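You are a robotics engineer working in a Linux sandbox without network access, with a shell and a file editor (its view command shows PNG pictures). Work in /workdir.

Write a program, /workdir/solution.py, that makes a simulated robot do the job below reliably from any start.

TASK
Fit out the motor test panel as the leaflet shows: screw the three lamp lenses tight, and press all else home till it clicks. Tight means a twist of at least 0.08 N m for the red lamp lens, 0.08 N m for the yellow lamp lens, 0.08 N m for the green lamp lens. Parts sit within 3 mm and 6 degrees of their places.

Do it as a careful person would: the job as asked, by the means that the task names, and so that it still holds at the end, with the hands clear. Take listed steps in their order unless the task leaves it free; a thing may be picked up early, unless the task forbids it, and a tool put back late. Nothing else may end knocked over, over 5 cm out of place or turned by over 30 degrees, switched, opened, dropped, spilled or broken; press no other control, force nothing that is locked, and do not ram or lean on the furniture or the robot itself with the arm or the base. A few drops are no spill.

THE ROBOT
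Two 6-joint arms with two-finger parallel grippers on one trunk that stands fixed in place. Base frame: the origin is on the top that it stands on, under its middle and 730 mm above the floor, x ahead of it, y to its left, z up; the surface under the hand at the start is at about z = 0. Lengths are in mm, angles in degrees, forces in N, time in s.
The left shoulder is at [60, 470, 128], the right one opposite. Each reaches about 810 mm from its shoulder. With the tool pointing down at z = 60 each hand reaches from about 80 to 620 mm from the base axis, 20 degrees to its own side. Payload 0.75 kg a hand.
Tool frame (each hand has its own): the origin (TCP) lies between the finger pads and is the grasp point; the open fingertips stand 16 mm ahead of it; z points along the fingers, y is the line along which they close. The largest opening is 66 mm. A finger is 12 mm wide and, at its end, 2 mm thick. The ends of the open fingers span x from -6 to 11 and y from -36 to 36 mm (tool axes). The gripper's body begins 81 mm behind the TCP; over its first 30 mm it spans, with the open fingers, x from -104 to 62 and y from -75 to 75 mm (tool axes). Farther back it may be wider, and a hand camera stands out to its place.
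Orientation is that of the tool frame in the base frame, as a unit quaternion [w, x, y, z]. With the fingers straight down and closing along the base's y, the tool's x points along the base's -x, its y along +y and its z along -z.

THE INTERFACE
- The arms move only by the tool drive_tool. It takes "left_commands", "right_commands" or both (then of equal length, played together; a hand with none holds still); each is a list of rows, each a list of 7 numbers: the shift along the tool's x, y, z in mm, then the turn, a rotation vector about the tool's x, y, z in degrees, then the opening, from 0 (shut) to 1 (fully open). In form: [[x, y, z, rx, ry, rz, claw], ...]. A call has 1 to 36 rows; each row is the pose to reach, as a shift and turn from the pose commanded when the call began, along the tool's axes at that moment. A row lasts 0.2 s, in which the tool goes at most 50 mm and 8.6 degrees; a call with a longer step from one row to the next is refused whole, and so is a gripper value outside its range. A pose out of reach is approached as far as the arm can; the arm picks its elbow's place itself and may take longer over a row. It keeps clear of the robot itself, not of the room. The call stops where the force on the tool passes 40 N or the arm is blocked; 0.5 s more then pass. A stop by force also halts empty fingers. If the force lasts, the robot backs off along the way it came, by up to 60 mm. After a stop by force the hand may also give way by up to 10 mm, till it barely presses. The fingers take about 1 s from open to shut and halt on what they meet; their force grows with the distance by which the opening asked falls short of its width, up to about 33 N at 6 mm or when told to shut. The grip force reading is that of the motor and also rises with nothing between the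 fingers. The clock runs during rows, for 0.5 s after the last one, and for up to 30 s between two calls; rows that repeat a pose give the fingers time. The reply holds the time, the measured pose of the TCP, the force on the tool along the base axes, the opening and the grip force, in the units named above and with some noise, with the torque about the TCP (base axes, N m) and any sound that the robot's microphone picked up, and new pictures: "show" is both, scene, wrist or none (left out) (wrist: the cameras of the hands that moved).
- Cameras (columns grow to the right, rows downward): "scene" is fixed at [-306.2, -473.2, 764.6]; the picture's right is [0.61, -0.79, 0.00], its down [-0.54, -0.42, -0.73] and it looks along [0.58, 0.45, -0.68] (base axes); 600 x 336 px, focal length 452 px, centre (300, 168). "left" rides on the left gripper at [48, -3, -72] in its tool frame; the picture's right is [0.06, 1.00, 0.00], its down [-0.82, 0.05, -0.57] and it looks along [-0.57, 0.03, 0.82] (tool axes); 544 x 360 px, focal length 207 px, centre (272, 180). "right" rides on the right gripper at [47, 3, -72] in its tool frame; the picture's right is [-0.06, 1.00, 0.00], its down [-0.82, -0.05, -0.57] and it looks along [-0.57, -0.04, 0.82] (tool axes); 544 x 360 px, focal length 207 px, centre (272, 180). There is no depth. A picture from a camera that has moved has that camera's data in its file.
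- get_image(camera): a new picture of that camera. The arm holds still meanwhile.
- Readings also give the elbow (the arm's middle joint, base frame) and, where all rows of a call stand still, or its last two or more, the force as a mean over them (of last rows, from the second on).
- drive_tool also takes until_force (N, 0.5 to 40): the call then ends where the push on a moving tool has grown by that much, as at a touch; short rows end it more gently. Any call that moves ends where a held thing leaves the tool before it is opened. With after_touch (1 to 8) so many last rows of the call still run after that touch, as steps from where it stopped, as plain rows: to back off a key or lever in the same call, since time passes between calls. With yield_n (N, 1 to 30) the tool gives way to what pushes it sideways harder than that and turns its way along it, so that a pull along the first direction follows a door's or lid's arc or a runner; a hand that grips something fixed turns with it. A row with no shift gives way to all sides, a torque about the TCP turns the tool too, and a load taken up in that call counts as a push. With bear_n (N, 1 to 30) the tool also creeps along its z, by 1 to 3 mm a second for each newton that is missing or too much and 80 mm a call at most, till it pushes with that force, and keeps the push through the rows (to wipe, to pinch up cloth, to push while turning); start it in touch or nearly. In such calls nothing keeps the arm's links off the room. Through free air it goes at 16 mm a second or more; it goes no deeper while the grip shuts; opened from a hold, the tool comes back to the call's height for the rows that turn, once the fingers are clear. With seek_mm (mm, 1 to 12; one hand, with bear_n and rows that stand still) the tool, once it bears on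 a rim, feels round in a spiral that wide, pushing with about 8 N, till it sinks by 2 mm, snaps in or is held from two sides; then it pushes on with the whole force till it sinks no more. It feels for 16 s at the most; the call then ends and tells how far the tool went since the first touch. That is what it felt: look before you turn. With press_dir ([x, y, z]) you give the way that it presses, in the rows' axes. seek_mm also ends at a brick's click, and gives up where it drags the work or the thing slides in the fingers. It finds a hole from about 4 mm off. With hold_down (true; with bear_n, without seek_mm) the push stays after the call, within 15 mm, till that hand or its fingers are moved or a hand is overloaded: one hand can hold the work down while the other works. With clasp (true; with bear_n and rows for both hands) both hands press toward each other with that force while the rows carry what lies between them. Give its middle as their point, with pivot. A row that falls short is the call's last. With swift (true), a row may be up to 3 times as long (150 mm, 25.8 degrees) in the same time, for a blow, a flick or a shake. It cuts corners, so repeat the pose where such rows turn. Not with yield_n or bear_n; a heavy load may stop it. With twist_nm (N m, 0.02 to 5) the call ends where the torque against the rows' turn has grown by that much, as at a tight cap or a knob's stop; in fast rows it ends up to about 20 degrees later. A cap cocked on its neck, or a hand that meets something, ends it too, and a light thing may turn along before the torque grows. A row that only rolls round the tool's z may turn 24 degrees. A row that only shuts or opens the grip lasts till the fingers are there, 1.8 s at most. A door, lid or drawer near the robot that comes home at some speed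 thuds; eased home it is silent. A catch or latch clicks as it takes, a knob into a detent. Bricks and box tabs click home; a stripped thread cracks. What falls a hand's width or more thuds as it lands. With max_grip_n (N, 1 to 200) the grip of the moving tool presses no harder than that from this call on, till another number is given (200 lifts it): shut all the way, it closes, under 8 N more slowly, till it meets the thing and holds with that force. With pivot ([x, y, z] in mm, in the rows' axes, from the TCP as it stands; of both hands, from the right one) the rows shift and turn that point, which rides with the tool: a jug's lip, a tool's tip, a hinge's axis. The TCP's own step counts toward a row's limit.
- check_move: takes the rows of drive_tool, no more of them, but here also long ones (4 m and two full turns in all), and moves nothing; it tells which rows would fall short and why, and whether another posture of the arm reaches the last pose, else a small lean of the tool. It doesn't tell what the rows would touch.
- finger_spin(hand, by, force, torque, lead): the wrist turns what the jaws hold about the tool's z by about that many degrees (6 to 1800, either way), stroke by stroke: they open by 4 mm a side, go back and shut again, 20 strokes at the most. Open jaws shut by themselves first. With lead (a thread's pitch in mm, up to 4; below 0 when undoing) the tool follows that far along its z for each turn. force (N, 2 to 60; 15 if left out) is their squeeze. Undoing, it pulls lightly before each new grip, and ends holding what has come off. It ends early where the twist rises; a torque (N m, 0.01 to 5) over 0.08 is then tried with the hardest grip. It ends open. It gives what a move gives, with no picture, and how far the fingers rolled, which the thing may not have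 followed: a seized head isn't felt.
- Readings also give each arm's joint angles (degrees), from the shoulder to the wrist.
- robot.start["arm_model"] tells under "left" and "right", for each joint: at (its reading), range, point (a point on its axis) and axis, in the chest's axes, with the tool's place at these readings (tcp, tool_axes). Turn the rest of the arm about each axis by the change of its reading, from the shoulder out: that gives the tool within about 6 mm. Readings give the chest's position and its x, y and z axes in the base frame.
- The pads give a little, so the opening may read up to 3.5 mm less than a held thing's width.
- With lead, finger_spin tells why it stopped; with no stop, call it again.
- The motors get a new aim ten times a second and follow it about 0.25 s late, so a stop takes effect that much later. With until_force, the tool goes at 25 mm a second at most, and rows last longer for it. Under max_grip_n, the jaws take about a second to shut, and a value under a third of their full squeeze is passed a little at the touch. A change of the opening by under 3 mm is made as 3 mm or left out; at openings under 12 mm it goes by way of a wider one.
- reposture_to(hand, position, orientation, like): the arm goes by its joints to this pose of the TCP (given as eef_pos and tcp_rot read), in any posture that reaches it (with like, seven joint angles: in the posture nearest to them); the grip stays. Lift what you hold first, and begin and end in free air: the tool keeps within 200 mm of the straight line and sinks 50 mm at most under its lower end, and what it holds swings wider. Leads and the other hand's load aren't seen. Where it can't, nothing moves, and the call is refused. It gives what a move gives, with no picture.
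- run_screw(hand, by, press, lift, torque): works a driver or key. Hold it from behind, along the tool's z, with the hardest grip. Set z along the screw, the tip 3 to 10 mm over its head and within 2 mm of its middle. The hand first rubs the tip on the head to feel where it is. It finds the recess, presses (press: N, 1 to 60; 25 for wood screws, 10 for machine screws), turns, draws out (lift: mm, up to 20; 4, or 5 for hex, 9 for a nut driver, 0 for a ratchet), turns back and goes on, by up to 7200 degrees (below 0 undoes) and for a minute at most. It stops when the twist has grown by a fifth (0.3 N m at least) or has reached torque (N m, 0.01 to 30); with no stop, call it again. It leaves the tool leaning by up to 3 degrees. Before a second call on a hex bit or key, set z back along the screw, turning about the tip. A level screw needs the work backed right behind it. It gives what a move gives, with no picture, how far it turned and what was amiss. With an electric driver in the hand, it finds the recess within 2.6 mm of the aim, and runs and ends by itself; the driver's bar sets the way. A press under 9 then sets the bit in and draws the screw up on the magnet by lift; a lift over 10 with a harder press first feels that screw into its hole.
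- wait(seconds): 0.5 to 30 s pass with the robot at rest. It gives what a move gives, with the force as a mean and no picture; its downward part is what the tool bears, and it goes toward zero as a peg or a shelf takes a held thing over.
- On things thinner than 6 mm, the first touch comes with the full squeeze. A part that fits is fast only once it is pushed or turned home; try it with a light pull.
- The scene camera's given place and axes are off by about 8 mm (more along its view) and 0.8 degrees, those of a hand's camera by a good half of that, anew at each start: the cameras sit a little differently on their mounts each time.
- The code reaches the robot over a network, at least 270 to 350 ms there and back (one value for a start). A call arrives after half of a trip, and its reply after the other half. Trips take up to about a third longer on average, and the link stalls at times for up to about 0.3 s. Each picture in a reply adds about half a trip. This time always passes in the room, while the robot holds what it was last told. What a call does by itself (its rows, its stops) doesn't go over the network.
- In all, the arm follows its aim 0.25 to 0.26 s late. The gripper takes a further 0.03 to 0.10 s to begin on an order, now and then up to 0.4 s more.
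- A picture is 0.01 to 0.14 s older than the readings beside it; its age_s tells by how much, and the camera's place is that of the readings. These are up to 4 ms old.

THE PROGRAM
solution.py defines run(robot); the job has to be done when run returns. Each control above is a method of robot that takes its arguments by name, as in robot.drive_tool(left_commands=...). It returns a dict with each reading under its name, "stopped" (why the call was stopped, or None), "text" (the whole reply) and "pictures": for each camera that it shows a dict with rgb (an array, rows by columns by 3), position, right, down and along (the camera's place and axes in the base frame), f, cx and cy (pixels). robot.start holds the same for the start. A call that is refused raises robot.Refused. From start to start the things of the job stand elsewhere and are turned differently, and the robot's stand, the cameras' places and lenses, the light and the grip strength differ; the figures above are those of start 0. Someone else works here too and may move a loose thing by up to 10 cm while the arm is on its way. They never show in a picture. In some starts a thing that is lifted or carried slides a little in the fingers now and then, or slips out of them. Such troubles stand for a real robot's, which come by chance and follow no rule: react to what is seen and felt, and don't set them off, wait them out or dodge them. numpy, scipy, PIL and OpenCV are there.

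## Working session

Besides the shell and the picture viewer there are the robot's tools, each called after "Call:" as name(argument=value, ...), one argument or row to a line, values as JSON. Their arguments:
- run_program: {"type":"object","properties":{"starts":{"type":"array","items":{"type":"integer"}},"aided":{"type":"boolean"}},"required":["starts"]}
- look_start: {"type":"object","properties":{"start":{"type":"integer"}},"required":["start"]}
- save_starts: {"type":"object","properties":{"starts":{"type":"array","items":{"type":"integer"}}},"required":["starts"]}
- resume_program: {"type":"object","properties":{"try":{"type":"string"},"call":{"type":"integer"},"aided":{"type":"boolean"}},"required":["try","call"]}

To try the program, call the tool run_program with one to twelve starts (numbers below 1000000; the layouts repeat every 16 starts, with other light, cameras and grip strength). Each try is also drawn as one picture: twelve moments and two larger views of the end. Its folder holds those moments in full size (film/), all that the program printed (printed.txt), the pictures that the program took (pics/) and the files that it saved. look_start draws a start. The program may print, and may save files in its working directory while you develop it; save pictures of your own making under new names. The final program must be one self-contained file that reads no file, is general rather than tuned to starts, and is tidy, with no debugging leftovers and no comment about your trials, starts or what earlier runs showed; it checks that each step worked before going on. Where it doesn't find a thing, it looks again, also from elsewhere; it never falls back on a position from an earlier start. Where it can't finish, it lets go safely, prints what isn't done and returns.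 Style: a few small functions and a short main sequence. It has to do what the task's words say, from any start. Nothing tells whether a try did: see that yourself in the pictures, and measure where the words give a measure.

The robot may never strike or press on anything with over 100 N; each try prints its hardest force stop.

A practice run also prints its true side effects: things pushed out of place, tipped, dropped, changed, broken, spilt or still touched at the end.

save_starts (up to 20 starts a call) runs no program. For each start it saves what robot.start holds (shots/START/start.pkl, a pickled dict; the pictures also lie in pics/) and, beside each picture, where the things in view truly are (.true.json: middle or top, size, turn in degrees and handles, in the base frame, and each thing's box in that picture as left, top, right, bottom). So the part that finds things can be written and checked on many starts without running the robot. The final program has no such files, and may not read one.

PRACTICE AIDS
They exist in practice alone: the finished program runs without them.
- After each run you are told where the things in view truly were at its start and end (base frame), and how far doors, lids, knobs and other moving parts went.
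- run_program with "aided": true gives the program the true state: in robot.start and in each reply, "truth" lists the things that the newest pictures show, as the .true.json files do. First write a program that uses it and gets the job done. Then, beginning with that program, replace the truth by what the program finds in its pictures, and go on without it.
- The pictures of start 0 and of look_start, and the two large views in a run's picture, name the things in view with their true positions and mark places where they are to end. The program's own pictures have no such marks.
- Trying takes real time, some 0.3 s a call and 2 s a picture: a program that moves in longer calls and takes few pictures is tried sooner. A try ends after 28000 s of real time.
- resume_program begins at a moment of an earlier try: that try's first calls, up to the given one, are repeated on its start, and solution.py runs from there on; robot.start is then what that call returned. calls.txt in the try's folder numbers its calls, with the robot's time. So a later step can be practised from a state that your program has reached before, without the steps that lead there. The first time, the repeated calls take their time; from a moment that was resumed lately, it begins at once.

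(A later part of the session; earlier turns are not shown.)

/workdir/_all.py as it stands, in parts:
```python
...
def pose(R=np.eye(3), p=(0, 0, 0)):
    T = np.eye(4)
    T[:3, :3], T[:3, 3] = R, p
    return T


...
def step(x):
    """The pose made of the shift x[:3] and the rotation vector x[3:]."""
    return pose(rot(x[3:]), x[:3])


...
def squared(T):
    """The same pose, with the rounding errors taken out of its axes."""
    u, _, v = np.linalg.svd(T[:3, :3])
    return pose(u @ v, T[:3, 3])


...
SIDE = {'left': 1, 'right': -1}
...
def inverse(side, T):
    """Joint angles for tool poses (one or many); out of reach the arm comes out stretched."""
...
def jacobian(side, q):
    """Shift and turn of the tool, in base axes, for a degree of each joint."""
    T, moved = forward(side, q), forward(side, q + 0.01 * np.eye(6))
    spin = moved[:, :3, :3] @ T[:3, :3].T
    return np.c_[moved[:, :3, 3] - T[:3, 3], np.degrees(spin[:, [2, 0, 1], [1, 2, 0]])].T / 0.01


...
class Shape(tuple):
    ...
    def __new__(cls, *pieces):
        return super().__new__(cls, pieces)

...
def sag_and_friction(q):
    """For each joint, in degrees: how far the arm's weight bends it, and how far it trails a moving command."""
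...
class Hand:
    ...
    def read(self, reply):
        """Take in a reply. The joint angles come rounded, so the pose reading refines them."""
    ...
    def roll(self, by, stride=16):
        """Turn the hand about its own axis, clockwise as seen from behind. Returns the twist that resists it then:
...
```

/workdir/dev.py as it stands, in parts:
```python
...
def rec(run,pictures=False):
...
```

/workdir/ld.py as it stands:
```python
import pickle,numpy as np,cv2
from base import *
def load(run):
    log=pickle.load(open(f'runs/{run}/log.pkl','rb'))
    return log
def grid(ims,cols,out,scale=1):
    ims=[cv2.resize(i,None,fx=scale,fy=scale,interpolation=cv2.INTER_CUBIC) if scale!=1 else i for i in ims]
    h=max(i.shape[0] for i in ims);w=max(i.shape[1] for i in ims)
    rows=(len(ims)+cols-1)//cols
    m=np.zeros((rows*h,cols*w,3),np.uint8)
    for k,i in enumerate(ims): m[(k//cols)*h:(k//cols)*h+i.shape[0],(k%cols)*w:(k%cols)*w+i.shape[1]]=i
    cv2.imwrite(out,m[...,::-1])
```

```bash
cd /workdir; grep -v " find \| tinted " runs/013_start68/notes.txt | awk '/HOME blue/{f=1} /HOME fuse cover/{f=0} f' | grep -v "at grip\|shut \|last look\| push " | cut -c1-170 | head -150
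```

```text
149 428s HOME blue timer
152 438s locate fuse 0.70 255 [223.15 281.32 16.43] 89.74 [0.32 -0.26 0.34]
152 438s take 0.14 left [221.28 278.43 28.45] 0.26 13.50 29.50
162 458s in hand 0.77 0.77 78 0.75 79 [-0.08 0.17 -0.04 -0.02 0.24 -0.61] [0.25 0.15 -0.64 -0.1 0.49 -0.52]
162 458s deliver 0.08 True [330.15 93. 59.82] 4.38 29.50
163 464s in hand 0.58 0.54 79 0.51 79 [0.87 0.04 0.28 0.28 -2.56 0.06] [0.67 -0.02 0.45 -0.02 -0.87 0.14]
163 464s panel 0.95 407 [-0.26 -0.16 -0.07]
169 475s above [-3.08 -0.9 13.03 -0.24 0.2 -0.16] [-0.5 0.4 -1.3]
171 479s feel 0 [-2.45 -0.07 7.19 -0.33 0.15 0.06] [5.1 -2.8 10.7]
172 484s feel 1.50 [-2.38 0.2 6.75 -0.11 0.2 -0.2 ] [6.4 -7.7 10.5]
173 489s feel 3 [-2.31 0.08 5.94 -0.01 0.1 -0.31] [5.4 -4.6 10.3]
185 516s panel 0.86 387 [-0.2 0.37 0.14]
185 516s over seat 0.76 231 [-1.59 0.64 3.91] 6.51
185 516s TROUBLE the fuse is not in its socket
189 526s locate fuse 0.76 237 [322.99 92.75 51.49] 97.50 [-0.25 -0.12 -0.42]
190 529s from above 0.95 396 0.31 [325.01 54.56 0.02 0.14 0.01 0.5 ] [325.18 54.23 0. 0. 0. 0.52]
190 529s take 0.08 left [327.83 92.7 61.45] 7.50 13.50 29.50
195 539s in hand 0.54 0.53 91 0.57 106 [0.37 0.09 0.22 -0.05 0.26 -0.98] [0.69 -0.07 -0.89 -0.09 1.53 -0.57]
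195 539s deliver 0.04 True [327.32 91.89 59.04] 1.69 29.50
196 541s in hand 0.53 0.52 89 0.53 114 [-0.06 -0.02 -0.05 -0.02 0.29 0.04] [0.71 -0.05 -1.57 0.25 1.06 0.07]
196 541s panel 0.95 413 [-0.18 -0.21 0.02]
202 552s above [-2.14 -0.34 12.66 -0.04 -0.07 -0.4 ] [-0.1 1.5 -1.4]
204 556s feel 0 [-2.3 0.08 7.4 -0.29 -0.23 0.07] [3.8 -4.9 8.5]
205 561s feel 1.50 [-2.65 0.31 6.18 0.13 -0.05 -0.33] [3. -4.2 9.8]
206 566s feel 3 [-2.8 0.02 5.33 0.09 0.16 -0.28] [5.7 -8.1 14.3]
218 592s panel 0.95 461 [-0.01 -0.19 -0.16]
218 592s over seat 0.79 233 [-2.01 -0.02 3.9 ] 7.51
218 592s TROUBLE the fuse is not in its socket
222 602s locate fuse 0.68 229 [322.51 92.32 52.47] 97.87 [-0.26 0.09 0.57]
223 605s from above 0.93 366 0.67 [324.38 54.21 0.34 0.04 0.18 0.5 ] [325.13 54.25 0. 0. 0. 0.52]
223 605s take 0.08 left [327.42 92.32 62.39] 7.87 13.50 29.50
233 624s in hand 0.51 0.52 91 0.54 80 [-0.42 -0.06 -0.14 0.11 1.3 -0.5 ] [-0.62 0.07 0.45 0.25 0.87 -0.84]
233 624s deliver 0.47 True [325.79 93.4 57.69] 6.56 29.50
234 626s in hand 0.51 0.47 87 0.48 85 [0.03 0.06 0. 0.09 -0.22 -0.07] [0.14 0.09 -0.08 0.05 -0.86 -0.06]
234 626s panel 0.94 428 [-0.16 -0.11 0.09]
240 637s above [-1.36 -0.7 12.9 -0.29 -0.06 -0.13] [1.7 -1.3 -0.4]
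242 641s feel 0 [-1.36 0.18 6.98 -0.42 -0.13 0.2 ] [-0.7 5. 1.9]
243 646s feel 1.50 [-1.34 0.02 4.72 -0.25 -0.13 0.2 ] [3.3 -3.8 2.9]
247 653s > drive_tool heard: snap
250 658s HOME fuse
252 664s locate fuse 0.81 253 [361.25 358.82 15.92] 89.68 [-0.4 0.08 -0.18]
252 664s take 0.32 left [364.78 358.33 27.9 ] 0.32 13.50 29.50
262 682s in hand 0.72 0.73 77 0.76 78 [-0.23 -0.12 -0.14 0.17 -0.03 0.3 ] [0.49 -0.12 -1.34 -0.17 0.91 0.54]
262 682s deliver 0.23 True [321.95 129.01 59.96] 4.28 29.50
264 690s in hand 0.59 0.46 76 0.47 76 [0.02 0.08 0.02 -0.12 0.21 0.44] [-0.01 0.09 -0.43 -0.12 2.97 0.45]
264 690s panel 0.93 414 [-0.06 -0.37 0.24]
270 701s above [-2.21 -0.79 12.45 -0.05 0.07 0.04] [1.1 -2. -0.9]
272 705s feel 0 [-2.08 -0.41 6.73 -0.18 -0.07 0.2 ] [4.6 -2.8 9.5]
273 710s feel 1.50 [-2.34 -0. 5.85 -0.21 -0.14 -0.38] [8.5 -8.2 10.4]
285 736s panel 0.90 481 [0.02 -0.59 -0.16]
285 736s over seat 0.68 258 [-2.82 -0.23 3.93] 7.05
285 736s TROUBLE the fuse is not in its socket
289 745s locate fuse 0.71 261 [321.55 128.01 52.37] 98.11 [-0.07 -0.01 0.44]
290 747s from above 0.93 461 0.69 [324.83 53.6 0.22 -0.1 -0. 0.5 ] [325.12 54.26 0. 0. 0. 0.52]
290 747s take 0.07 left [326.5 127.97 62.27] 8.11 13.50 29.50
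301 772s in hand 0.42 0.41 76 0.46 94 [-0.05 -0.11 0.03 0. 0.82 0.48] [0.68 -0.03 -1.22 0.13 0.39 -0.57]
301 772s deliver 0.09 True [325.45 129.07 58.55] 3.75 29.50
302 774s in hand 0.43 0.47 80 0.49 76 [0.17 -0.09 -0.06 -0.21 -1.7 0.3 ] [0.38 0.06 -0.67 -0. -0.98 -0.24]
302 774s panel 0.95 396 [-0.02 0.27 0.23]
308 785s above [-1.37 -0.48 11.69 -0.02 0.04 -0. ] [3.7 -4.4 -0.8]
310 789s feel 0 [-2.7 -0.23 6.89 -0.34 -0.02 -0.46] [-0.1 0.2 4.3]
311 794s feel 1.50 [-2.53 -0.3 6.31 -0.11 0.17 -0.39] [4.8 -4.7 10.3]
312 799s feel 3 [-2.45 -0.33 5.82 0.1 0.26 -0.26] [5.3 -7.7 13.4]
324 826s panel 0.94 332 [-0.17 0.47 -0.42]
324 826s over seat 0.78 241 [-2.33 0.27 4.32] 7.87
324 826s TROUBLE the fuse is not in its socket
328 834s locate fuse 0.75 243 [322. 128.7 52.03] 97.50 [-0. 0.09 -0.29]
329 837s from above 0.91 350 0.44 [324.6 54.52 -0.04 0.12 0.04 0.56] [325.02 54.34 0. 0. 0. 0.53]
329 837s take 0.07 left [326.85 128.73 61.98] 7.50 13.50 29.50
339 856s in hand 0.44 0.43 83 0.47 80 [0.02 0.18 0.05 -0.25 0.56 -1.23] [0.33 0.12 -0.84 -0.2 0.76 -0.97]
339 856s deliver 0.13 True [325.66 127.55 58.32] 3.52 29.50
340 858s in hand 0.44 0.47 86 0.50 92 [0.03 0.09 -0.05 -0.47 -0.51 -0.7 ] [0.58 0.18 -0.95 -0.07 -0.92 -0.67]
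340 858s panel 0.95 347 [-0.23 0.1 0.07]
346 869s above [-2.34 -0.09 12.89 -0.15 0.16 -0.05] [-0.9 1.2 -0.4]
348 873s feel 0 [-2.07 0.8 7.44 -0.41 -0.03 0.08] [0.9 0.3 8.3]
349 878s feel 1.50 [-2.1 0.72 6.75 -0.01 -0.06 -0.04] [6.2 -5.7 11.4]
350 883s feel 3 [-1.92 0.9 5.73 0.25 0.31 -0.38] [6.8 -7.4 13.4]
362 909s panel 0.91 466 [-0.1 0.07 0.16]
362 909s over seat 0.77 231 [-1.4 0.4 4.07] 7.33
362 909s TROUBLE the fuse is not in its socket
366 918s locate fuse 0.73 244 [322.71 128.36 52.91] 97.30 [-0.25 -0.37 0.84]
367 920s from above 0.94 350 0.40 [324.56 54.41 -0.2 -0.04 0.2 0.49] [325.04 54.33 0. 0. 0. 0.53]
367 920s take 0.07 left [327.51 128.34 62.88] 7.30 13.50 29.50
377 940s in hand 0.46 0.46 76 0.47 76 [0.15 -0.16 0.13 0.07 0.36 0.23] [0.13 -0.15 0.28 0.08 0.1 0.21]
377 940s deliver 0.06 True [325.56 129.14 58.98] 3.28 29.50
378 942s in hand 0.44 0.45 80 0.51 101 [0.04 -0.07 0.01 0.03 -0.23 0.4 ] [7.06 -0.39 -4.2 -0.2 -12.03 1.08]
378 942s panel 0.94 414 [-0.13 0.07 0.16]
384 953s above [-2.27 -1.05 12.55 -0.11 -0.07 -0.2 ] [5.2 -6.5 -0.1]
386 957s feel 0 [-3.26 -0.48 7.88 -0.35 -0.14 -0.23] [0.1 -0.7 6.9]
387 962s feel 1.50 [-3.17 -0.41 7.57 -0.25 -0.07 -0.22] [6.9 -8. 12. ]
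388 967s feel 3 [-3.21 -0.29 7.1 -0.08 0.18 -0.24] [4.6 -5.1 6.9]
389 972s feel 4.50 [-3.17 -0.47 6.16 -0.02 0.24 -0.21] [5.7 -7.8 14.5]
389 972s TROUBLE the fuse does not go in
392 977s deliver 3.55 False [151.36 203.38 17.69] 3.23 29.50
393 981s in hand 0.54 0.75 76 0.80 75 [-0.59 0.24 0.04 -0. 4.41 -1.08] [-1.16 0.28 0.25 -0.2 5.52 -0.72]
402 998s put down [-2.32 -0.53 1.43 -0.21 -0.14 -0.15] [1. 0.7 -1.7]
406 1006s locate fuse 0.75 239 [273.32 237.05 16.7 ] 89.27 [-0.76 0.57 0.45]
406 1006s take 0.25 left [272.7 233.44 28.66] 0.73 13.50 29.50
416 1026s in hand 0.62 0.62 76 0.61 76 [0.01 -0.24 0.17 0.16 1.86 0.88] [-0.07 -0.15 0.34 0.15 2.05 0.66]
416 1026s deliver 0.19 True [319.57 127.48 60.52] 2.60 29.50
417 1030s in hand 0.48 0.35 78 0.39 74 [-0.22 0.15 -0. -0.16 1.53 -0.56] [-3.04 0.17 4.83 -0.46 -2.91 0.93]
417 1030s panel 0.90 400 [-0.46 -0.14 -0.11]
423 1040s above [-2.62 -0.49 12.79 -0.17 -0.01 -0.42] [2.1 -2.4 -0.3]
425 1045s feel 0 [-2.88 -0.14 7.21 -0.38 -0.17 -0.11] [5.4 -4.5 10.6]
426 1050s feel 1.50 [-2.85 -0.17 7.07 -0.13 -0.21 -0.29] [4.8 -3.9 11.5]
427 1055s feel 3 [-3.16 -0.21 6.34 -0. -0.14 -0.14] [1.2 -0.6 7.2]
428 1060s feel 4.50 [-2.55 -0.18 5.04 -0. -0.01 -0.08] [8. -9.6 13.5]
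440 1086s panel 0.92 401 [-0.26 -0.13 -0.26]
440 1086s over seat 0.73 271 [-2.99 -0.82 4.14] 7.45
440 1086s TROUBLE the fuse is not in its socket
444 1096s locate fuse 0.76 250 [321.37 127.48 52.86] 98.23 [-0.02 -0.04 0.72]
445 1098s from above 0.93 471 0.50 [324.89 53.84 0.22 -0.05 0.04 0.54] [325.05 54.34 0. 0. 0. 0.53]
445 1098s take 0.38 left [330.13 127.71 61.78] 28.23 13.50 29.50
456 1123s in hand 0.44 0.45 83 0.44 96 [-0.21 -0. -0.07 0.21 0.65 -0.41] [0.87 0.11 -1.79 0.24 2.62 -0.43]
456 1123s deliver 0.35 True [329.32 129.27 57.54] 19.97 29.50
457 1125s in hand 0.50 0.54 82 0.55 83 [-0.12 0.04 0.03 0.25 1.25 -0.23] [0.08 0.02 -0.28 0.1 1.66 -0.4 ]
457 1125s panel 0.88 467 [-0.08 0.09 0.32]
463 1136s above [-1.66 0.47 12.63 0.1 0.03 0.04] [-0.2 -0.3 -1.7]
465 1140s feel 0 [-1.39 0.06 6.98 -0.15 -0.18 -0. ] [-0.1 2.2 5.8]
466 1145s feel 1.50 [-1.05 0.03 4.41 0.02 -0.06 0.01] [6.3 -5.1 7.3]
468 1148s > drive_tool heard: snap
471 1154s HOME fuse
473 1161s locate fuse 0.72 254 [148.03 202.75 7.29] 89.49 [0.33 -0.68 -0.83]
473 1161s take 0.24 left [149.83 199.62 19.26] 0.51 13.50 29.50
483 1180s in hand 0.70 0.70 76 0.71 79 [-0.06 0.15 -0.06 -0.05 -0.23 -0.57] [1.18 0.06 -1.87 -0.33 0.49 -0.52]
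483 1180s deliver 0.22 True [321.52 163.53 60.76] 4.17 29.50
484 1186s in hand 0.52 0.34 77 0.35 70 [-0.02 -0. -0.01 -0.03 0.1 0.06] [-3.21 -0.05 5.05 -0.21 -1.94 1.99]
484 1186s panel 0.92 289 [-0.51 -0.2 -0.02]
490 1197s above [-2.25 -0.33 12.64 0.02 -0.08 -0.11] [1.9 -2.8 -0.3]
492 1200s feel 0 [-2.77 0.11 7.1 -0.2 -0.14 -0.11] [2.4 -4. 8.5]
493 1206s feel 1.50 [-2.86 0.06 6.33 -0.02 -0.21 -0.17] [5.4 -5.2 10.7]
494 1211s feel 3 [-2.6 -0.2 5.59 0.24 -0.02 -0.06] [6.9 -7.2 13.6]
506 1236s panel 0.93 307 [-0.52 -0.06 0.1 ]
506 1236s over seat 0.69 249 [-2.5 -0.03 4.7 ] 7.10
506 1236s TROUBLE the fuse is not in its socket
510 1245s locate fuse 0.75 255 [321.5 164.4 52.46] 97.56 [0.09 0.06 -0.23]
511 1247s from above 0.94 470 0.52 [324.78 53.94 0.48 0. 0.01 0.51] [324.94 54.38 0. 0. 0. 0.54]
511 1247s take 0.28 left [322.33 164.4 64.94] 12.44 13.50 29.50
522 1272s in hand 0.60 0.60 73 0.62 81 [0.32 -0.05 0.25 -0.1 0.72 -0.25] [0.78 -0.08 -1.15 -0.29 3.1 -0.27]
522 1272s deliver 0.28 True [321.12 165.29 60.21] 21.33 29.50
523 1274s in hand 0.63 0.65 73 0.65 79 [-0.03 0.01 -0.01 -0.03 0.12 0.06] [0.3 -0.01 -0.97 0.14 1.54 0.33]
523 1274s panel 0.97 297 [0.12 0.02 -0.05]
529 1285s above [-1.43 -1.19 12.24 -0.25 -0.01 0.03] [4. -4.3 -1.5]
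531 1288s feel 0 [-1.57 0.19 6.65 -0.2 -0.03 0.09] [4.8 -5.8 5.8]
532 1294s feel 1.50 [-1.62 0.06 5.74 -0.1 0.02 0.04] [8. -6.9 4.6]
537 1305s > drive_tool heard: snap
540 1311s HOME fuse
542 1317s locate fuse cover 0.65 429 [441.35 270.38 26.63] 7.93 [-1.39 0.04 -0.7 ]
542 1317s take 0.24 left [443.72 265.83 51.76] 7.93 13 29.00
553 1341s in hand 0.64 0.63 160 0.65 159 [0.63 0.17 0.24 0.01 -1.13 0.09] [0.49 0.15 0.33 0.01 -0.83 0.16]
```

```bash
cd /workdir; cat > t18.py <<'E'
from dev import *
# commanded joints (reconstructed by chaining rows) against the reached ones
run=sys.argv[1]; lo,hi=int(sys.argv[2]),int(sys.argv[3])
r=rec(run)
aim={}
def qof(x,n): return np.array(x[n+'_joint angles'])[[0,1,3,4,5,6]]
def fine(x,n):
    h=Hand.__new__(Hand); h.name=n; h.side=SIDE[n]; h.clicked=False; h.read(x); return h.q
for i,(n,a,x) in enumerate(r):
    if n=='reposture_to':
        aim[a['hand']]=pose(Rotation.from_quat(np.roll(a['orientation'],-1)).as_matrix(),a['position'])
    if n!='drive_tool': continue
    h='left' if 'left_commands' in a else 'right'
    if h not in aim: continue
    rows=np.array(a[h+'_commands']); Ts=[aim[h]@step(row[:6]) for row in rows]
    aim[h]=Ts[-1]
    if lo<=i<=hi:
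        q=fine(x,h); qc=inverse(SIDE[h],np.array(Ts)); sag,fr=sag_and_friction(q)
        print(i,h,len(rows),'q',q,'| last',(q-qc[-1]-sag).round(2),'| lead',(qc[max(0,len(qc)-2)]-qc[-1]).round(2),'fr',fr.round(2), 'F',np.array(x[h+'_contact_force']))
    if x['stopped'] or 'out of reach' in x['text']: aim.pop(h)
E
python3 t18.py 013_start68 150 170; python3 t18.py 013_start68 196 203
```

```text
150 right 21 q [  9.9  -27.66 110.19  -3.9   97.25   6.09] | last [ 0.18 -0.12 -0.14 -0.05  0.12  0.24] | lead [-0.17 -0.68  0.44 -0.13  0.19  0.28] fr [0.17 0.68 0.44 0.13 0.19 0.28] F [-0.5  1.4 -2.7]
151 left 9 q [ 37.01 -14.88 131.01   1.1   61.37   6.7 ] | last [ 0.32 -0.16 -0.01  0.24  0.07 -0.11] | lead [ 0.17  0.75  0.44 -0.13 -0.19 -0.28] fr [0.17 0.75 0.44 0.13 0.19 0.28] F [ 1.2 -1.2  0.5]
152 left 6 q [ 59.79  -8.51 124.97   0.9   61.09  29.7 ] | last [ 0.53 -0.29  0.31  0.09 -0.17  0.29] | lead [ 0.17  0.81 -0.44 -0.13 -0.19  0.28] fr [0.17 0.8  0.44 0.13 0.19 0.28] F [-3.8  4.4 -3.8]
153 left 16 q [ 50.48 -12.7  133.11   1.39  56.91 -72.6 ] | last [ 0.39 -0.16  0.28  0.29 -0.39  0.2 ] | lead [-0.17 -0.75  0.44  0.13 -0.19 -0.28] fr [0.17 0.75 0.44 0.13 0.19 0.28] F [ 0.5 -3.  -2.4]
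154 left 5 q [ 50.2   -8.31 136.27   1.41  49.69 -73.11] | last [ 0.11  0.08  0.1   0.31 -0.1  -0.32] | lead [-0.17  0.76  0.44 -0.13 -0.19 -0.28] fr [0.17 0.75 0.44 0.13 0.19 0.28] F [ 0.9 -1.4 -0.2]
155 left 5 q [ 50.22  -5.42 138.4    1.43  44.5  -72.9 ] | last [ 0.16 -0.3   0.33  0.34 -0.14 -0.09] | lead [-0.17  0.76  0.44 -0.13 -0.19  0.28] fr [0.17 0.75 0.44 0.13 0.19 0.28] F [ 2.3 -2.1  0.5]
156 left 4 q [ 50.48  -5.32 138.37   0.91  44.5  -72.29] | last [ 0.42 -0.2   0.31 -0.18 -0.14  0.52] | lead [-0.17  0.76 -0.44 -0.13  0.19  0.28] fr [0.17 0.75 0.44 0.13 0.19 0.28] F [0.1 1.1 0.1]
157 left 4 q [ 50.53  -5.32 138.26   0.94  44.59 -72.39] | last [ 0.47 -0.2   0.2  -0.15 -0.05  0.43] | lead [-0.17  0.76 -0.44  0.13  0.19 -0.28] fr [0.17 0.75 0.44 0.13 0.19 0.28] F [ 0.   1.2 -0.8]
158 left 4 q [ 50.52  -5.31 138.21   1.03  44.62 -72.4 ] | last [ 0.46 -0.19  0.14 -0.06 -0.02  0.41] | lead [-0.17  0.76 -0.44  0.13  0.17 -0.28] fr [0.17 0.75 0.44 0.13 0.19 0.28] F [ 1.4 -1.8 -1. ]
159 left 4 q [ 50.5   -5.22 138.19   1.04  44.32 -72.48] | last [ 0.44 -0.1   0.13 -0.05 -0.32  0.33] | lead [-0.17  0.76 -0.44  0.13  0.06 -0.28] fr [0.17 0.75 0.44 0.13 0.19 0.28] F [ 1.1 -1.2  0. ]
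160 left 4 q [ 50.52  -5.21 138.18   1.04  44.39 -72.48] | last [ 0.47 -0.1   0.12 -0.05 -0.25  0.33] | lead [-0.17  0.76 -0.44  0.13  0.19 -0.28] fr [0.17 0.75 0.44 0.13 0.19 0.28] F [ 4.3 -3.7 -0.6]
161 left 2 q [ 50.57  -5.21 138.2    1.03  44.4  -72.47] | last [ 0.51 -0.1   0.14 -0.06 -0.24  0.34] | lead [0. 0. 0. 0. 0. 0.] fr [0.17 0.75 0.44 0.13 0.19 0.28] F [ 4.8 -4.   0.1]
162 left 6 q [ 50.88 -12.88 133.31   1.12  56.99 -72.57] | last [ 0.24 -0.27  0.43  0.07 -0.11 -0.14] | lead [ 0.07 -0.75 -0.44  0.01  0.19  0.07] fr [0.17 0.75 0.44 0.13 0.19 0.28] F [ 0.5  1.8 -4.5]
163 left 20 q [54.29 20.26 84.34  2.51 68.87 53.63] | last [ 0.24 -0.3   0.42  0.17 -0.18 -0.04] | lead [ 0.17  1.08 -0.44  0.13  0.19  0.28] fr [0.17 1.08 0.44 0.13 0.19 0.28] F [ 1.5 -1.1 -0.4]
164 left 6 q [53.57 23.6  87.49  4.39 63.97 52.01] | last [ 0.46 -0.66  1.04 -0.06 -0.68  0.16] | lead [-0.17  1.09  0.44  0.13 -0.19 -0.28] fr [0.17 1.08 0.44 0.13 0.19 0.28] F [-3.2  5.5 -1.6]
165 left 4 q [53.42 23.81 87.28  4.81 64.37 51.61] | last [ 0.3  -0.45  0.83  0.36 -0.28 -0.24] | lead [-0.17  1.09 -0.44  0.13  0.19 -0.28] fr [0.17 1.08 0.44 0.13 0.19 0.28] F [-4.6  5.3 -2.5]
166 left 4 q [53.38 23.86 87.15  4.78 64.48 51.7 ] | last [ 0.26 -0.4   0.7   0.33 -0.17 -0.15] | lead [-0.17  1.09 -0.44 -0.13  0.19  0.28] fr [0.17 1.08 0.44 0.13 0.19 0.28] F [-3.6  4.2 -2.8]
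167 left 4 q [53.35 23.98 86.96  4.81 64.38 51.93] | last [ 0.23 -0.28  0.51  0.37 -0.28  0.08] | lead [-0.17  1.09 -0.44 -0.13  0.19  0.28] fr [0.17 1.08 0.44 0.13 0.19 0.28] F [-2.9  5.  -3.2]
168 left 4 q [53.37 24.03 86.85  4.37 64.52 51.79] | last [ 0.25 -0.24  0.4  -0.08 -0.13 -0.06] | lead [-0.17  1.09 -0.44 -0.13  0.19 -0.28] fr [0.17 1.08 0.44 0.13 0.19 0.28] F [-4.4  6.6 -3.6]
169 left 4 q [53.36 24.   86.81  4.78 64.49 51.8 ] | last [ 0.24 -0.26  0.36  0.33 -0.16 -0.05] | lead [-0.17  1.09 -0.44  0.13  0.19  0.28] fr [0.17 1.08 0.44 0.13 0.19 0.28] F [-0.5  0.4 -1.3]
170 left 7 q [53.22 24.29 87.5   4.82 63.4  51.8 ] | last [ 0.11 -0.53  0.33  0.34  0.03  0.04] | lead [-0.17  1.09  0.44 -0.13 -0.19 -0.05] fr [0.17 1.08 0.44 0.13 0.19 0.28] F [-2.1  4.   2. ]
196 left 5 q [56.01 23.19 80.11 -0.78 74.92 56.12] | last [ 0.28 -0.41  0.9   0.06 -0.5   0.15] | lead [ 0.17 -1.09  0.44 -0.13 -0.19  0.28] fr [0.17 1.09 0.44 0.13 0.19 0.28] F [-0.7 -0.9 -1.4]
197 left 6 q [56.01 25.63 84.39 -1.18 67.88 56.72] | last [ 0.2  -0.21  0.36 -0.01 -0.32  0.28] | lead [-0.17  1.09  0.44 -0.13 -0.19  0.28] fr [0.17 1.09 0.44 0.13 0.19 0.28] F [ 0.9  0.4 -1. ]
198 left 4 q [56.02 25.62 84.42 -1.2  67.8  56.31] | last [ 0.22 -0.21  0.38 -0.03 -0.4  -0.13] | lead [-0.17  1.09 -0.44  0.04  0.19 -0.28] fr [0.17 1.09 0.44 0.13 0.19 0.28] F [ 4.8 -5.5  0.6]
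199 left 4 q [56.02 25.6  84.47 -1.17 67.78 56.72] | last [ 0.22 -0.23  0.43 -0.01 -0.42  0.29] | lead [-0.17  1.09 -0.44  0.09  0.19  0.28] fr [0.17 1.09 0.44 0.13 0.19 0.28] F [-1.3  1.1 -2.8]
200 left 4 q [56.03 25.62 84.43 -1.19 67.83 56.41] | last [ 0.23 -0.21  0.39 -0.02 -0.37 -0.02] | lead [-0.17  1.09 -0.44  0.02  0.19 -0.28] fr [0.17 1.09 0.44 0.13 0.19 0.28] F [ 0.4  0.9 -2.5]
201 left 4 q [56.04 25.62 84.4  -1.19 67.99 56.7 ] | last [ 0.23 -0.21  0.36 -0.03 -0.22  0.27] | lead [-0.17  1.09 -0.44  0.05  0.19  0.12] fr [0.17 1.09 0.44 0.13 0.19 0.28] F [-1.6  1.2 -2.8]
202 left 4 q [56.06 25.61 84.4  -1.21 67.99 56.32] | last [ 0.26 -0.22  0.36 -0.04 -0.21 -0.12] | lead [-0.17  1.09 -0.44  0.07  0.19 -0.28] fr [0.17 1.09 0.44 0.13 0.19 0.28] F [-0.1  1.5 -1.4]
203 left 6 q [56.05 25.7  85.29 -1.24 66.8  56.79] | last [ 0.25 -0.67  0.52 -0.05 -0.13  0.31] | lead [-0.17  1.09  0.44  0.02 -0.19  0.28] fr [0.17 1.09 0.44 0.13 0.19 0.28] F [0.3 0.2 2.2]
```

```bash
cd /workdir; cat > t19.py <<'E'
from dev import *
import matplotlib; matplotlib.use('Agg'); import matplotlib.pyplot as plt
def fine(x,n):
    h=Hand.__new__(Hand); h.name=n; h.side=SIDE[n]; h.clicked=False; h.read(x); return h.q
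def series(run):
    r=rec(run); aim={}; out={'left':[],'right':[]}; rep=[]
    for i,(n,a,x) in enumerate(r):
        if n=='reposture_to':
            aim[a['hand']]=pose(Rotation.from_quat(np.roll(a['orientation'],-1)).as_matrix(),a['position']); rep.append(i)
        if n!='drive_tool': continue
        h='left' if 'left_commands' in a else 'right'
        if h not in aim: continue
        rows=np.array(a[h+'_commands']); Ts=[squared(aim[h]@step(row[:6])) for row in rows]
        aim[h]=Ts[-1]
        if x['stopped'] or 'out of reach' in x['text']: aim.pop(h); continue
        q=fine(x,h); qc=inverse(SIDE[h],np.array(Ts)); sag,fr=sag_and_friction(q)
        if len(rows)>=4 and np.allclose(rows[-2],rows[-3]) and not np.allclose(rows[-1],rows[-2]):
            out[h].append(np.r_[i,q-qc[-1]-sag,q,qc[-2]-qc[-1],len(rows)])
    return {k:np.array(v) for k,v in out.items()},rep
if __name__=='__main__':
  runs=sys.argv[1:]; D={}
  for run in runs:
    s,rep=series(run); D[run]=s
    for h,v in s.items():
        print(run,h,len(v),'mean',v[:,1:7].mean(0).round(2),'sd',v[:,1:7].std(0).round(2),'halves',v[:len(v)//2,1:4].mean(0).round(2),v[len(v)//2:,1:4].mean(0).round(2),'n4:',(v[:,-1]==4).sum())
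  pickle.dump(D,open('cache/resid.pkl','wb'))
E
sed -i 's/^import matplotlib.*$//' t19.py; python3 t19.py 013_start64 013_start65 013_start66 013_start67 013_start68 013_start69 013_start70 013_start71 013_start78 013_start79
```

```text
013_start64 left 236 mean [-0.14  0.11 -0.22  0.04  0.15 -0.26] sd [0.23 0.35 0.56 0.14 0.3  0.3 ] halves [-0.15  0.01 -0.08] [-0.14  0.21 -0.37] n4: 60
013_start64 right 257 mean [-0.05  0.05 -0.2  -0.03  0.14  0.04] sd [0.16 0.26 0.34 0.21 0.21 0.29] halves [ 0.01 -0.   -0.09] [-0.11  0.11 -0.3 ] n4: 49
013_start65 left 120 mean [-0.   -0.08  0.08 -0.05 -0.01  0.06] sd [0.08 0.21 0.24 0.12 0.16 0.17] halves [ 0.02 -0.05 -0.  ] [-0.03 -0.11  0.17] n4: 8
013_start65 right 113 mean [ 0.03 -0.02 -0.02 -0.01  0.08  0.12] sd [0.1  0.26 0.34 0.13 0.23 0.18] halves [ 0.   -0.02 -0.02] [ 0.06 -0.03 -0.03] n4: 8
013_start66 left 124 mean [-0.   -0.04  0.08 -0.02 -0.    0.05] sd [0.14 0.25 0.29 0.1  0.2  0.2 ] halves [ 0.02 -0.    0.03] [-0.03 -0.09  0.13] n4: 13
013_start66 right 130 mean [ 0.03 -0.05 -0.02  0.02  0.07  0.1 ] sd [0.15 0.21 0.3  0.17 0.22 0.25] halves [ 0.02 -0.04  0.03] [ 0.05 -0.05 -0.07] n4: 19
013_start67 left 96 mean [ 0.01  0.01 -0.01 -0.    0.02  0.05] sd [0.08 0.2  0.26 0.11 0.2  0.17] halves [-0.   -0.01  0.03] [ 0.02  0.03 -0.05] n4: 13
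013_start67 right 135 mean [-0.01  0.01 -0.01 -0.01 -0.01  0.05] sd [0.08 0.16 0.17 0.16 0.16 0.21] halves [-0.    0.02 -0.01] [-0.01  0.01 -0.01] n4: 16
013_start68 left 351 mean [ 0.26 -0.26  0.39  0.06 -0.2   0.09] sd [0.18 0.22 0.37 0.14 0.22 0.21] halves [ 0.18 -0.24  0.43] [ 0.33 -0.28  0.36] n4: 151
013_start68 right 151 mean [ 0.01  0.   -0.01  0.    0.02  0.07] sd [0.14 0.27 0.41 0.2  0.25 0.28] halves [ 0.   -0.03  0.03] [ 0.01  0.04 -0.06] n4: 20
013_start69 left 174 mean [ 0.16 -0.03  0.   -0.1  -0.03  0.13] sd [0.16 0.2  0.25 0.15 0.18 0.21] halves [ 0.08 -0.05  0.03] [ 0.23 -0.01 -0.02] n4: 50
013_start69 right 113 mean [ 0.01 -0.04 -0.   -0.01  0.03  0.02] sd [0.1  0.21 0.33 0.27 0.21 0.32] halves [ 0.01 -0.03  0.04] [ 0.02 -0.05 -0.05] n4: 7
013_start70 left 117 mean [-0.   -0.07  0.08 -0.   -0.01  0.04] sd [0.14 0.25 0.25 0.13 0.21 0.22] halves [-0.04 -0.03  0.02] [ 0.04 -0.11  0.14] n4: 14
013_start70 right 185 mean [-0.04 -0.1   0.02 -0.04  0.08  0.03] sd [0.12 0.34 0.31 0.19 0.24 0.23] halves [-0.01 -0.04  0.02] [-0.07 -0.16  0.01] n4: 34
013_start71 left 110 mean [ 0.02 -0.03  0.03 -0.07 -0.04  0.1 ] sd [0.1  0.28 0.33 0.13 0.21 0.18] halves [-0.01 -0.04  0.06] [ 0.04 -0.01 -0.  ] n4: 13
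013_start71 right 142 mean [-0.03  0.03 -0.12 -0.01  0.12  0.02] sd [0.1  0.31 0.46 0.14 0.27 0.21] halves [ 0.01 -0.01 -0.03] [-0.07  0.07 -0.21] n4: 14
013_start78 left 199 mean [ 0.   -0.08  0.11  0.02 -0.    0.01] sd [0.12 0.3  0.4  0.16 0.25 0.2 ] halves [ 0.02 -0.11  0.22] [-0.02 -0.05  0.01] n4: 28
013_start78 right 219 mean [-0.12  0.21 -0.27  0.07  0.04  0.  ] sd [0.15 0.26 0.34 0.19 0.2  0.22] halves [-0.07  0.13 -0.24] [-0.18  0.28 -0.31] n4: 78
013_start79 left 111 mean [-0.   -0.03  0.02  0.01  0.04  0.06] sd [0.13 0.27 0.54 0.11 0.31 0.21] halves [ 0.   -0.1   0.12] [-0.01  0.03 -0.08] n4: 13
013_start79 right 133 mean [ 0.   -0.01  0.03 -0.02  0.03  0.05] sd [0.1  0.23 0.43 0.15 0.27 0.2 ] halves [ 0.01 -0.01  0.06] [-0.01 -0.01 -0.01] n4: 12
```

```bash
cd /workdir; python3 - <<'E'
from dev import *
D=pickle.load(open('cache/resid.pkl','rb'))
for run,h in (('013_start68','left'),('013_start78','right'),('013_start64','left')):
    v=D[run][h]; side=SIDE[h]
    r=rec(run); print(run,h,[i for i,(n,a,x) in enumerate(r) if n=='reposture_to' and a['hand']==h])
    d=np.array([jacobian(side,row[7:13])[:3]@row[1:7] for row in v])
    for k in range(0,len(v),10): print(int(v[k,0]),np.median(v[k:k+10,1:7],0).round(2),np.median(d[k:k+10],0).round(1))
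E
```

```text
013_start68 left [1]
2 [-0.09  0.08 -0.05  0.03 -0.05  0.01] [ 0.4 -0.1 -0.3]
19 [ 0.02 -0.15  0.1  -0.02  0.03  0.03] [-0.4  0.3  0. ]
38 [-0.07 -0.1   0.02 -0.12  0.03 -0.02] [-0.   0.8  0.2]
55 [ 0.01 -0.03  0.14  0.12 -0.06  0.04] [-0.7 -0.  -1. ]
113 [ 0.18 -0.26  0.75  0.15 -0.31  0.15] [-2.8  0.1 -1.3]
153 [ 0.4  -0.19  0.24  0.01 -0.14  0.26] [-2.  -0.5 -0. ]
164 [ 0.25 -0.33  0.56  0.25 -0.23 -0.01] [-3.2 -0.1 -0.2]
188 [ 0.24 -0.26  0.59  0.07 -0.35  0.01] [-2.5 -0.1 -0. ]
199 [ 0.24 -0.22  0.47  0.03 -0.38  0.01] [-2.3 -0.5 -0.1]
223 [ 0.3  -0.26  0.4   0.06 -0.27  0.05] [-2.8 -0.8  0.1]
234 [ 0.27 -0.23  0.34  0.08 -0.25  0.05] [-2.3 -0.9  0.6]
252 [ 0.11 -0.18  0.33  0.16 -0.25 -0.07] [-1.3 -0.6 -0.2]
264 [ 0.26 -0.11  0.39  0.08 -0.34  0.03] [-2.3 -0.7 -0.9]
285 [ 0.37 -0.5   0.6   0.08 -0.28  0.07] [-3.2 -0.7  0.5]
298 [ 0.23 -0.14  0.25  0.15 -0.16  0.04] [-2.2 -1.1  0.4]
309 [ 0.32 -0.39  0.6   0.11 -0.29  0.09] [-3.4 -0.2  0. ]
333 [ 0.24 -0.26  0.49  0.09 -0.1   0.07] [-2.8 -0.1 -0.1]
344 [ 0.25 -0.27  0.55  0.13 -0.18  0.03] [-2.7  0.1 -0. ]
368 [ 0.21 -0.37  0.53 -0.02 -0.18  0.08] [-2.4  0.4  0.6]
379 [ 0.3  -0.2   0.29  0.02 -0.1   0.04] [-2.7 -0.6  0.1]
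395 [ 0.45 -0.08  0.1  -0.04 -0.13  0.12] [-2.1 -0.6  0.1]
408 [ 0.35 -0.32  0.24  0.11 -0.23  0.08] [-2.3 -0.8  0.7]
419 [ 0.28 -0.33  0.46  0.09 -0.26  0.03] [-2.7 -0.4  0.2]
444 [ 0.23 -0.23  0.39  0.09 -0.25 -0.02] [-2.4 -0.3  0.3]
456 [ 0.19 -0.25  0.33  0.12 -0.11 -0.  ] [-2.2 -0.3  0.2]
472 [ 0.45 -0.25  0.17  0.05 -0.04  0.21] [-2.6 -0.1  0.6]
483 [ 0.31 -0.22  0.38  0.02 -0.17  0.16] [-2.5 -0.3 -0.1]
505 [ 0.42 -0.24  0.31 -0.16 -0.1   0.3 ] [-2.7 -0.7  0.4]
518 [ 0.31 -0.15  0.26 -0.02 -0.08  0.27] [-2.1 -0.7  0.2]
529 [ 0.24 -0.45  0.51  0.08 -0.2   0.02] [-2.5 -1.   0.1]
549 [ 0.25 -0.28  0.42 -0.02 -0.27  0.11] [-1.6 -0.3  0.1]
560 [ 0.34 -0.18  0.24 -0.   -0.26  0.19] [-2.  -1.2  0.5]
657 [ 0.39 -0.09  0.18 -0.09 -0.12  0.27] [-2.5 -0.9 -0.4]
716 [ 0.44 -0.36  0.27  0.05 -0.05  0.22] [-4.1 -0.6  1.7]
832 [ 0.36 -0.23  0.35 -0.01 -0.17  0.02] [-3.4 -0.5  0.4]
889 [ 0.08 -0.48  0.44  0.23 -0.04 -0.16] [-2.4 -0.7 -0.5]
013_start78 right [8, 92]
9 [-0.04  0.01 -0.1   0.02  0.09 -0.07] [ 0.2 -0.3  0.2]
27 [-0.01 -0.04 -0.07  0.06  0.13  0.03] [-0.1 -0.1  0.5]
76 [ 0.05 -0.03 -0.02 -0.07  0.11  0.16] [-0.   0.4  0.9]
116 [-0.02 -0.02  0.21 -0.05 -0.11 -0.01] [-0.3 -0.6 -0.9]
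269 [-0.15  0.26 -0.38  0.04  0.11 -0.1 ] [ 1.7  0.8 -0.2]
282 [-0.1   0.33 -0.35  0.02  0.03 -0.04] [ 1.4  0.3 -0.6]
313 [-0.06  0.09 -0.45  0.02  0.12 -0.01] [1.4 0.5 0.1]
340 [-0.01  0.24 -0.39  0.01  0.1   0.16] [ 1.   1.1 -0.1]
355 [-0.01  0.22 -0.47  0.25  0.01 -0.09] [0.8 1.4 0.6]
367 [-0.1   0.12 -0.36  0.12  0.05 -0.12] [1.5 1.  1. ]
383 [-0.14  0.25 -0.21  0.2   0.04 -0.03] [ 1.5  0.9 -0.5]
397 [-0.16  0.23 -0.37 -0.12  0.08  0.06] [1.8 0.9 0.3]
409 [-0.2   0.12 -0.38 -0.02  0.02  0.1 ] [1.9 1.  0.9]
422 [-0.09  0.08 -0.29 -0.    0.04  0.01] [1.4 0.6 0.7]
433 [-0.12  0.24 -0.2   0.17 -0.08  0.01] [ 1.8  0.4 -1.1]
582 [-0.16  0.42 -0.22  0.28 -0.03 -0.  ] [ 1.3  0.5 -1.4]
593 [-0.16  0.38 -0.12  0.16 -0.11  0.05] [ 1.2  0.4 -2.4]
659 [-0.11  0.4  -0.27  0.19 -0.13  0.01] [ 1.   0.6 -2.1]
670 [-0.26  0.29 -0.25  0.09  0.01  0.02] [ 2.4 -0.2 -1.7]
683 [-0.19  0.27 -0.27 -0.01  0.07  0.03] [ 1.8 -0.  -1.1]
798 [-0.3   0.36 -0.38  0.15  0.06  0.03] [ 2.6  0.2 -1.2]
825 [-0.33  0.02 -0.22  0.18  0.04 -0.07] [2.7 0.1 0.8]
013_start64 left [1]
2 [-0.06 -0.07  0.13  0.07  0.03  0.09] [-0.5  0.1  0.5]
19 [-0.    0.01 -0.06  0.06 -0.05 -0.04] [-0.4 -0.4 -0.3]
38 [ 0.07  0.16 -0.08 -0.05  0.03  0.11] [-0.1 -0.3 -0.2]
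55 [ 0.01  0.17 -0.18  0.08  0.07  0.  ] [ 0.  -0.1 -0. ]
116 [-0.05  0.25 -0.42  0.03  0.3  -0.2 ] [ 1.1 -0.2  0.2]
167 [-0.14 -0.02 -0.1   0.01  0.17 -0.27] [0.9 0.1 1. ]
185 [-0.23  0.01 -0.14  0.1   0.2  -0.45] [1.1 0.4 0.6]
196 [-0.2  -0.   -0.09  0.    0.06 -0.35] [1.3 0.2 0.5]
212 [-0.43  0.08 -0.1   0.01  0.04 -0.35] [1.5 0.4 0.1]
223 [-0.24  0.03 -0.2   0.13  0.21 -0.39] [0.9 0.7 0.6]
248 [-0.27  0.14 -0.07  0.1   0.02 -0.38] [ 1.2  0.7 -0.6]
259 [-0.2   0.12 -0.14  0.03  0.08 -0.27] [ 1.3  0.1 -0.6]
284 [-0.33  0.04 -0.06  0.12 -0.03 -0.57] [ 1.5  0.7 -0.2]
295 [-0.19  0.09 -0.31  0.09  0.2  -0.53] [1.3 0.5 0.4]
314 [-0.14  0.55 -0.6   0.05  0.15 -0.35] [ 2.2  0.5 -0.5]
324 [ 0.12  0.45 -0.58  0.04  0.13 -0.16] [2.7 0.5 0.8]
334 [-0.19  0.23 -0.36  0.01  0.28 -0.45] [1.5 1.2 0.9]
382 [-0.13  0.52 -0.85 -0.01  0.4  -0.2 ] [2.4 0.9 0.8]
402 [-0.1   0.31 -0.58  0.08  0.39 -0.3 ] [2.7 0.2 1.3]
437 [-0.01  0.32 -0.64 -0.06  0.37 -0.03] [ 2.4 -0.   1.1]
448 [-0.17  0.01 -0.1   0.01  0.24 -0.15] [1.  0.7 0.3]
581 [-0.34 -0.03  0.01  0.1   0.21 -0.47] [1.4 1.3 0.1]
636 [-0.05  0.01  0.01  0.03  0.09 -0.25] [ 0.3  0.7 -0. ]
664 [ 0.    0.07 -0.17 -0.12  0.06 -0.09] [0.5 0.3 0.6]
```

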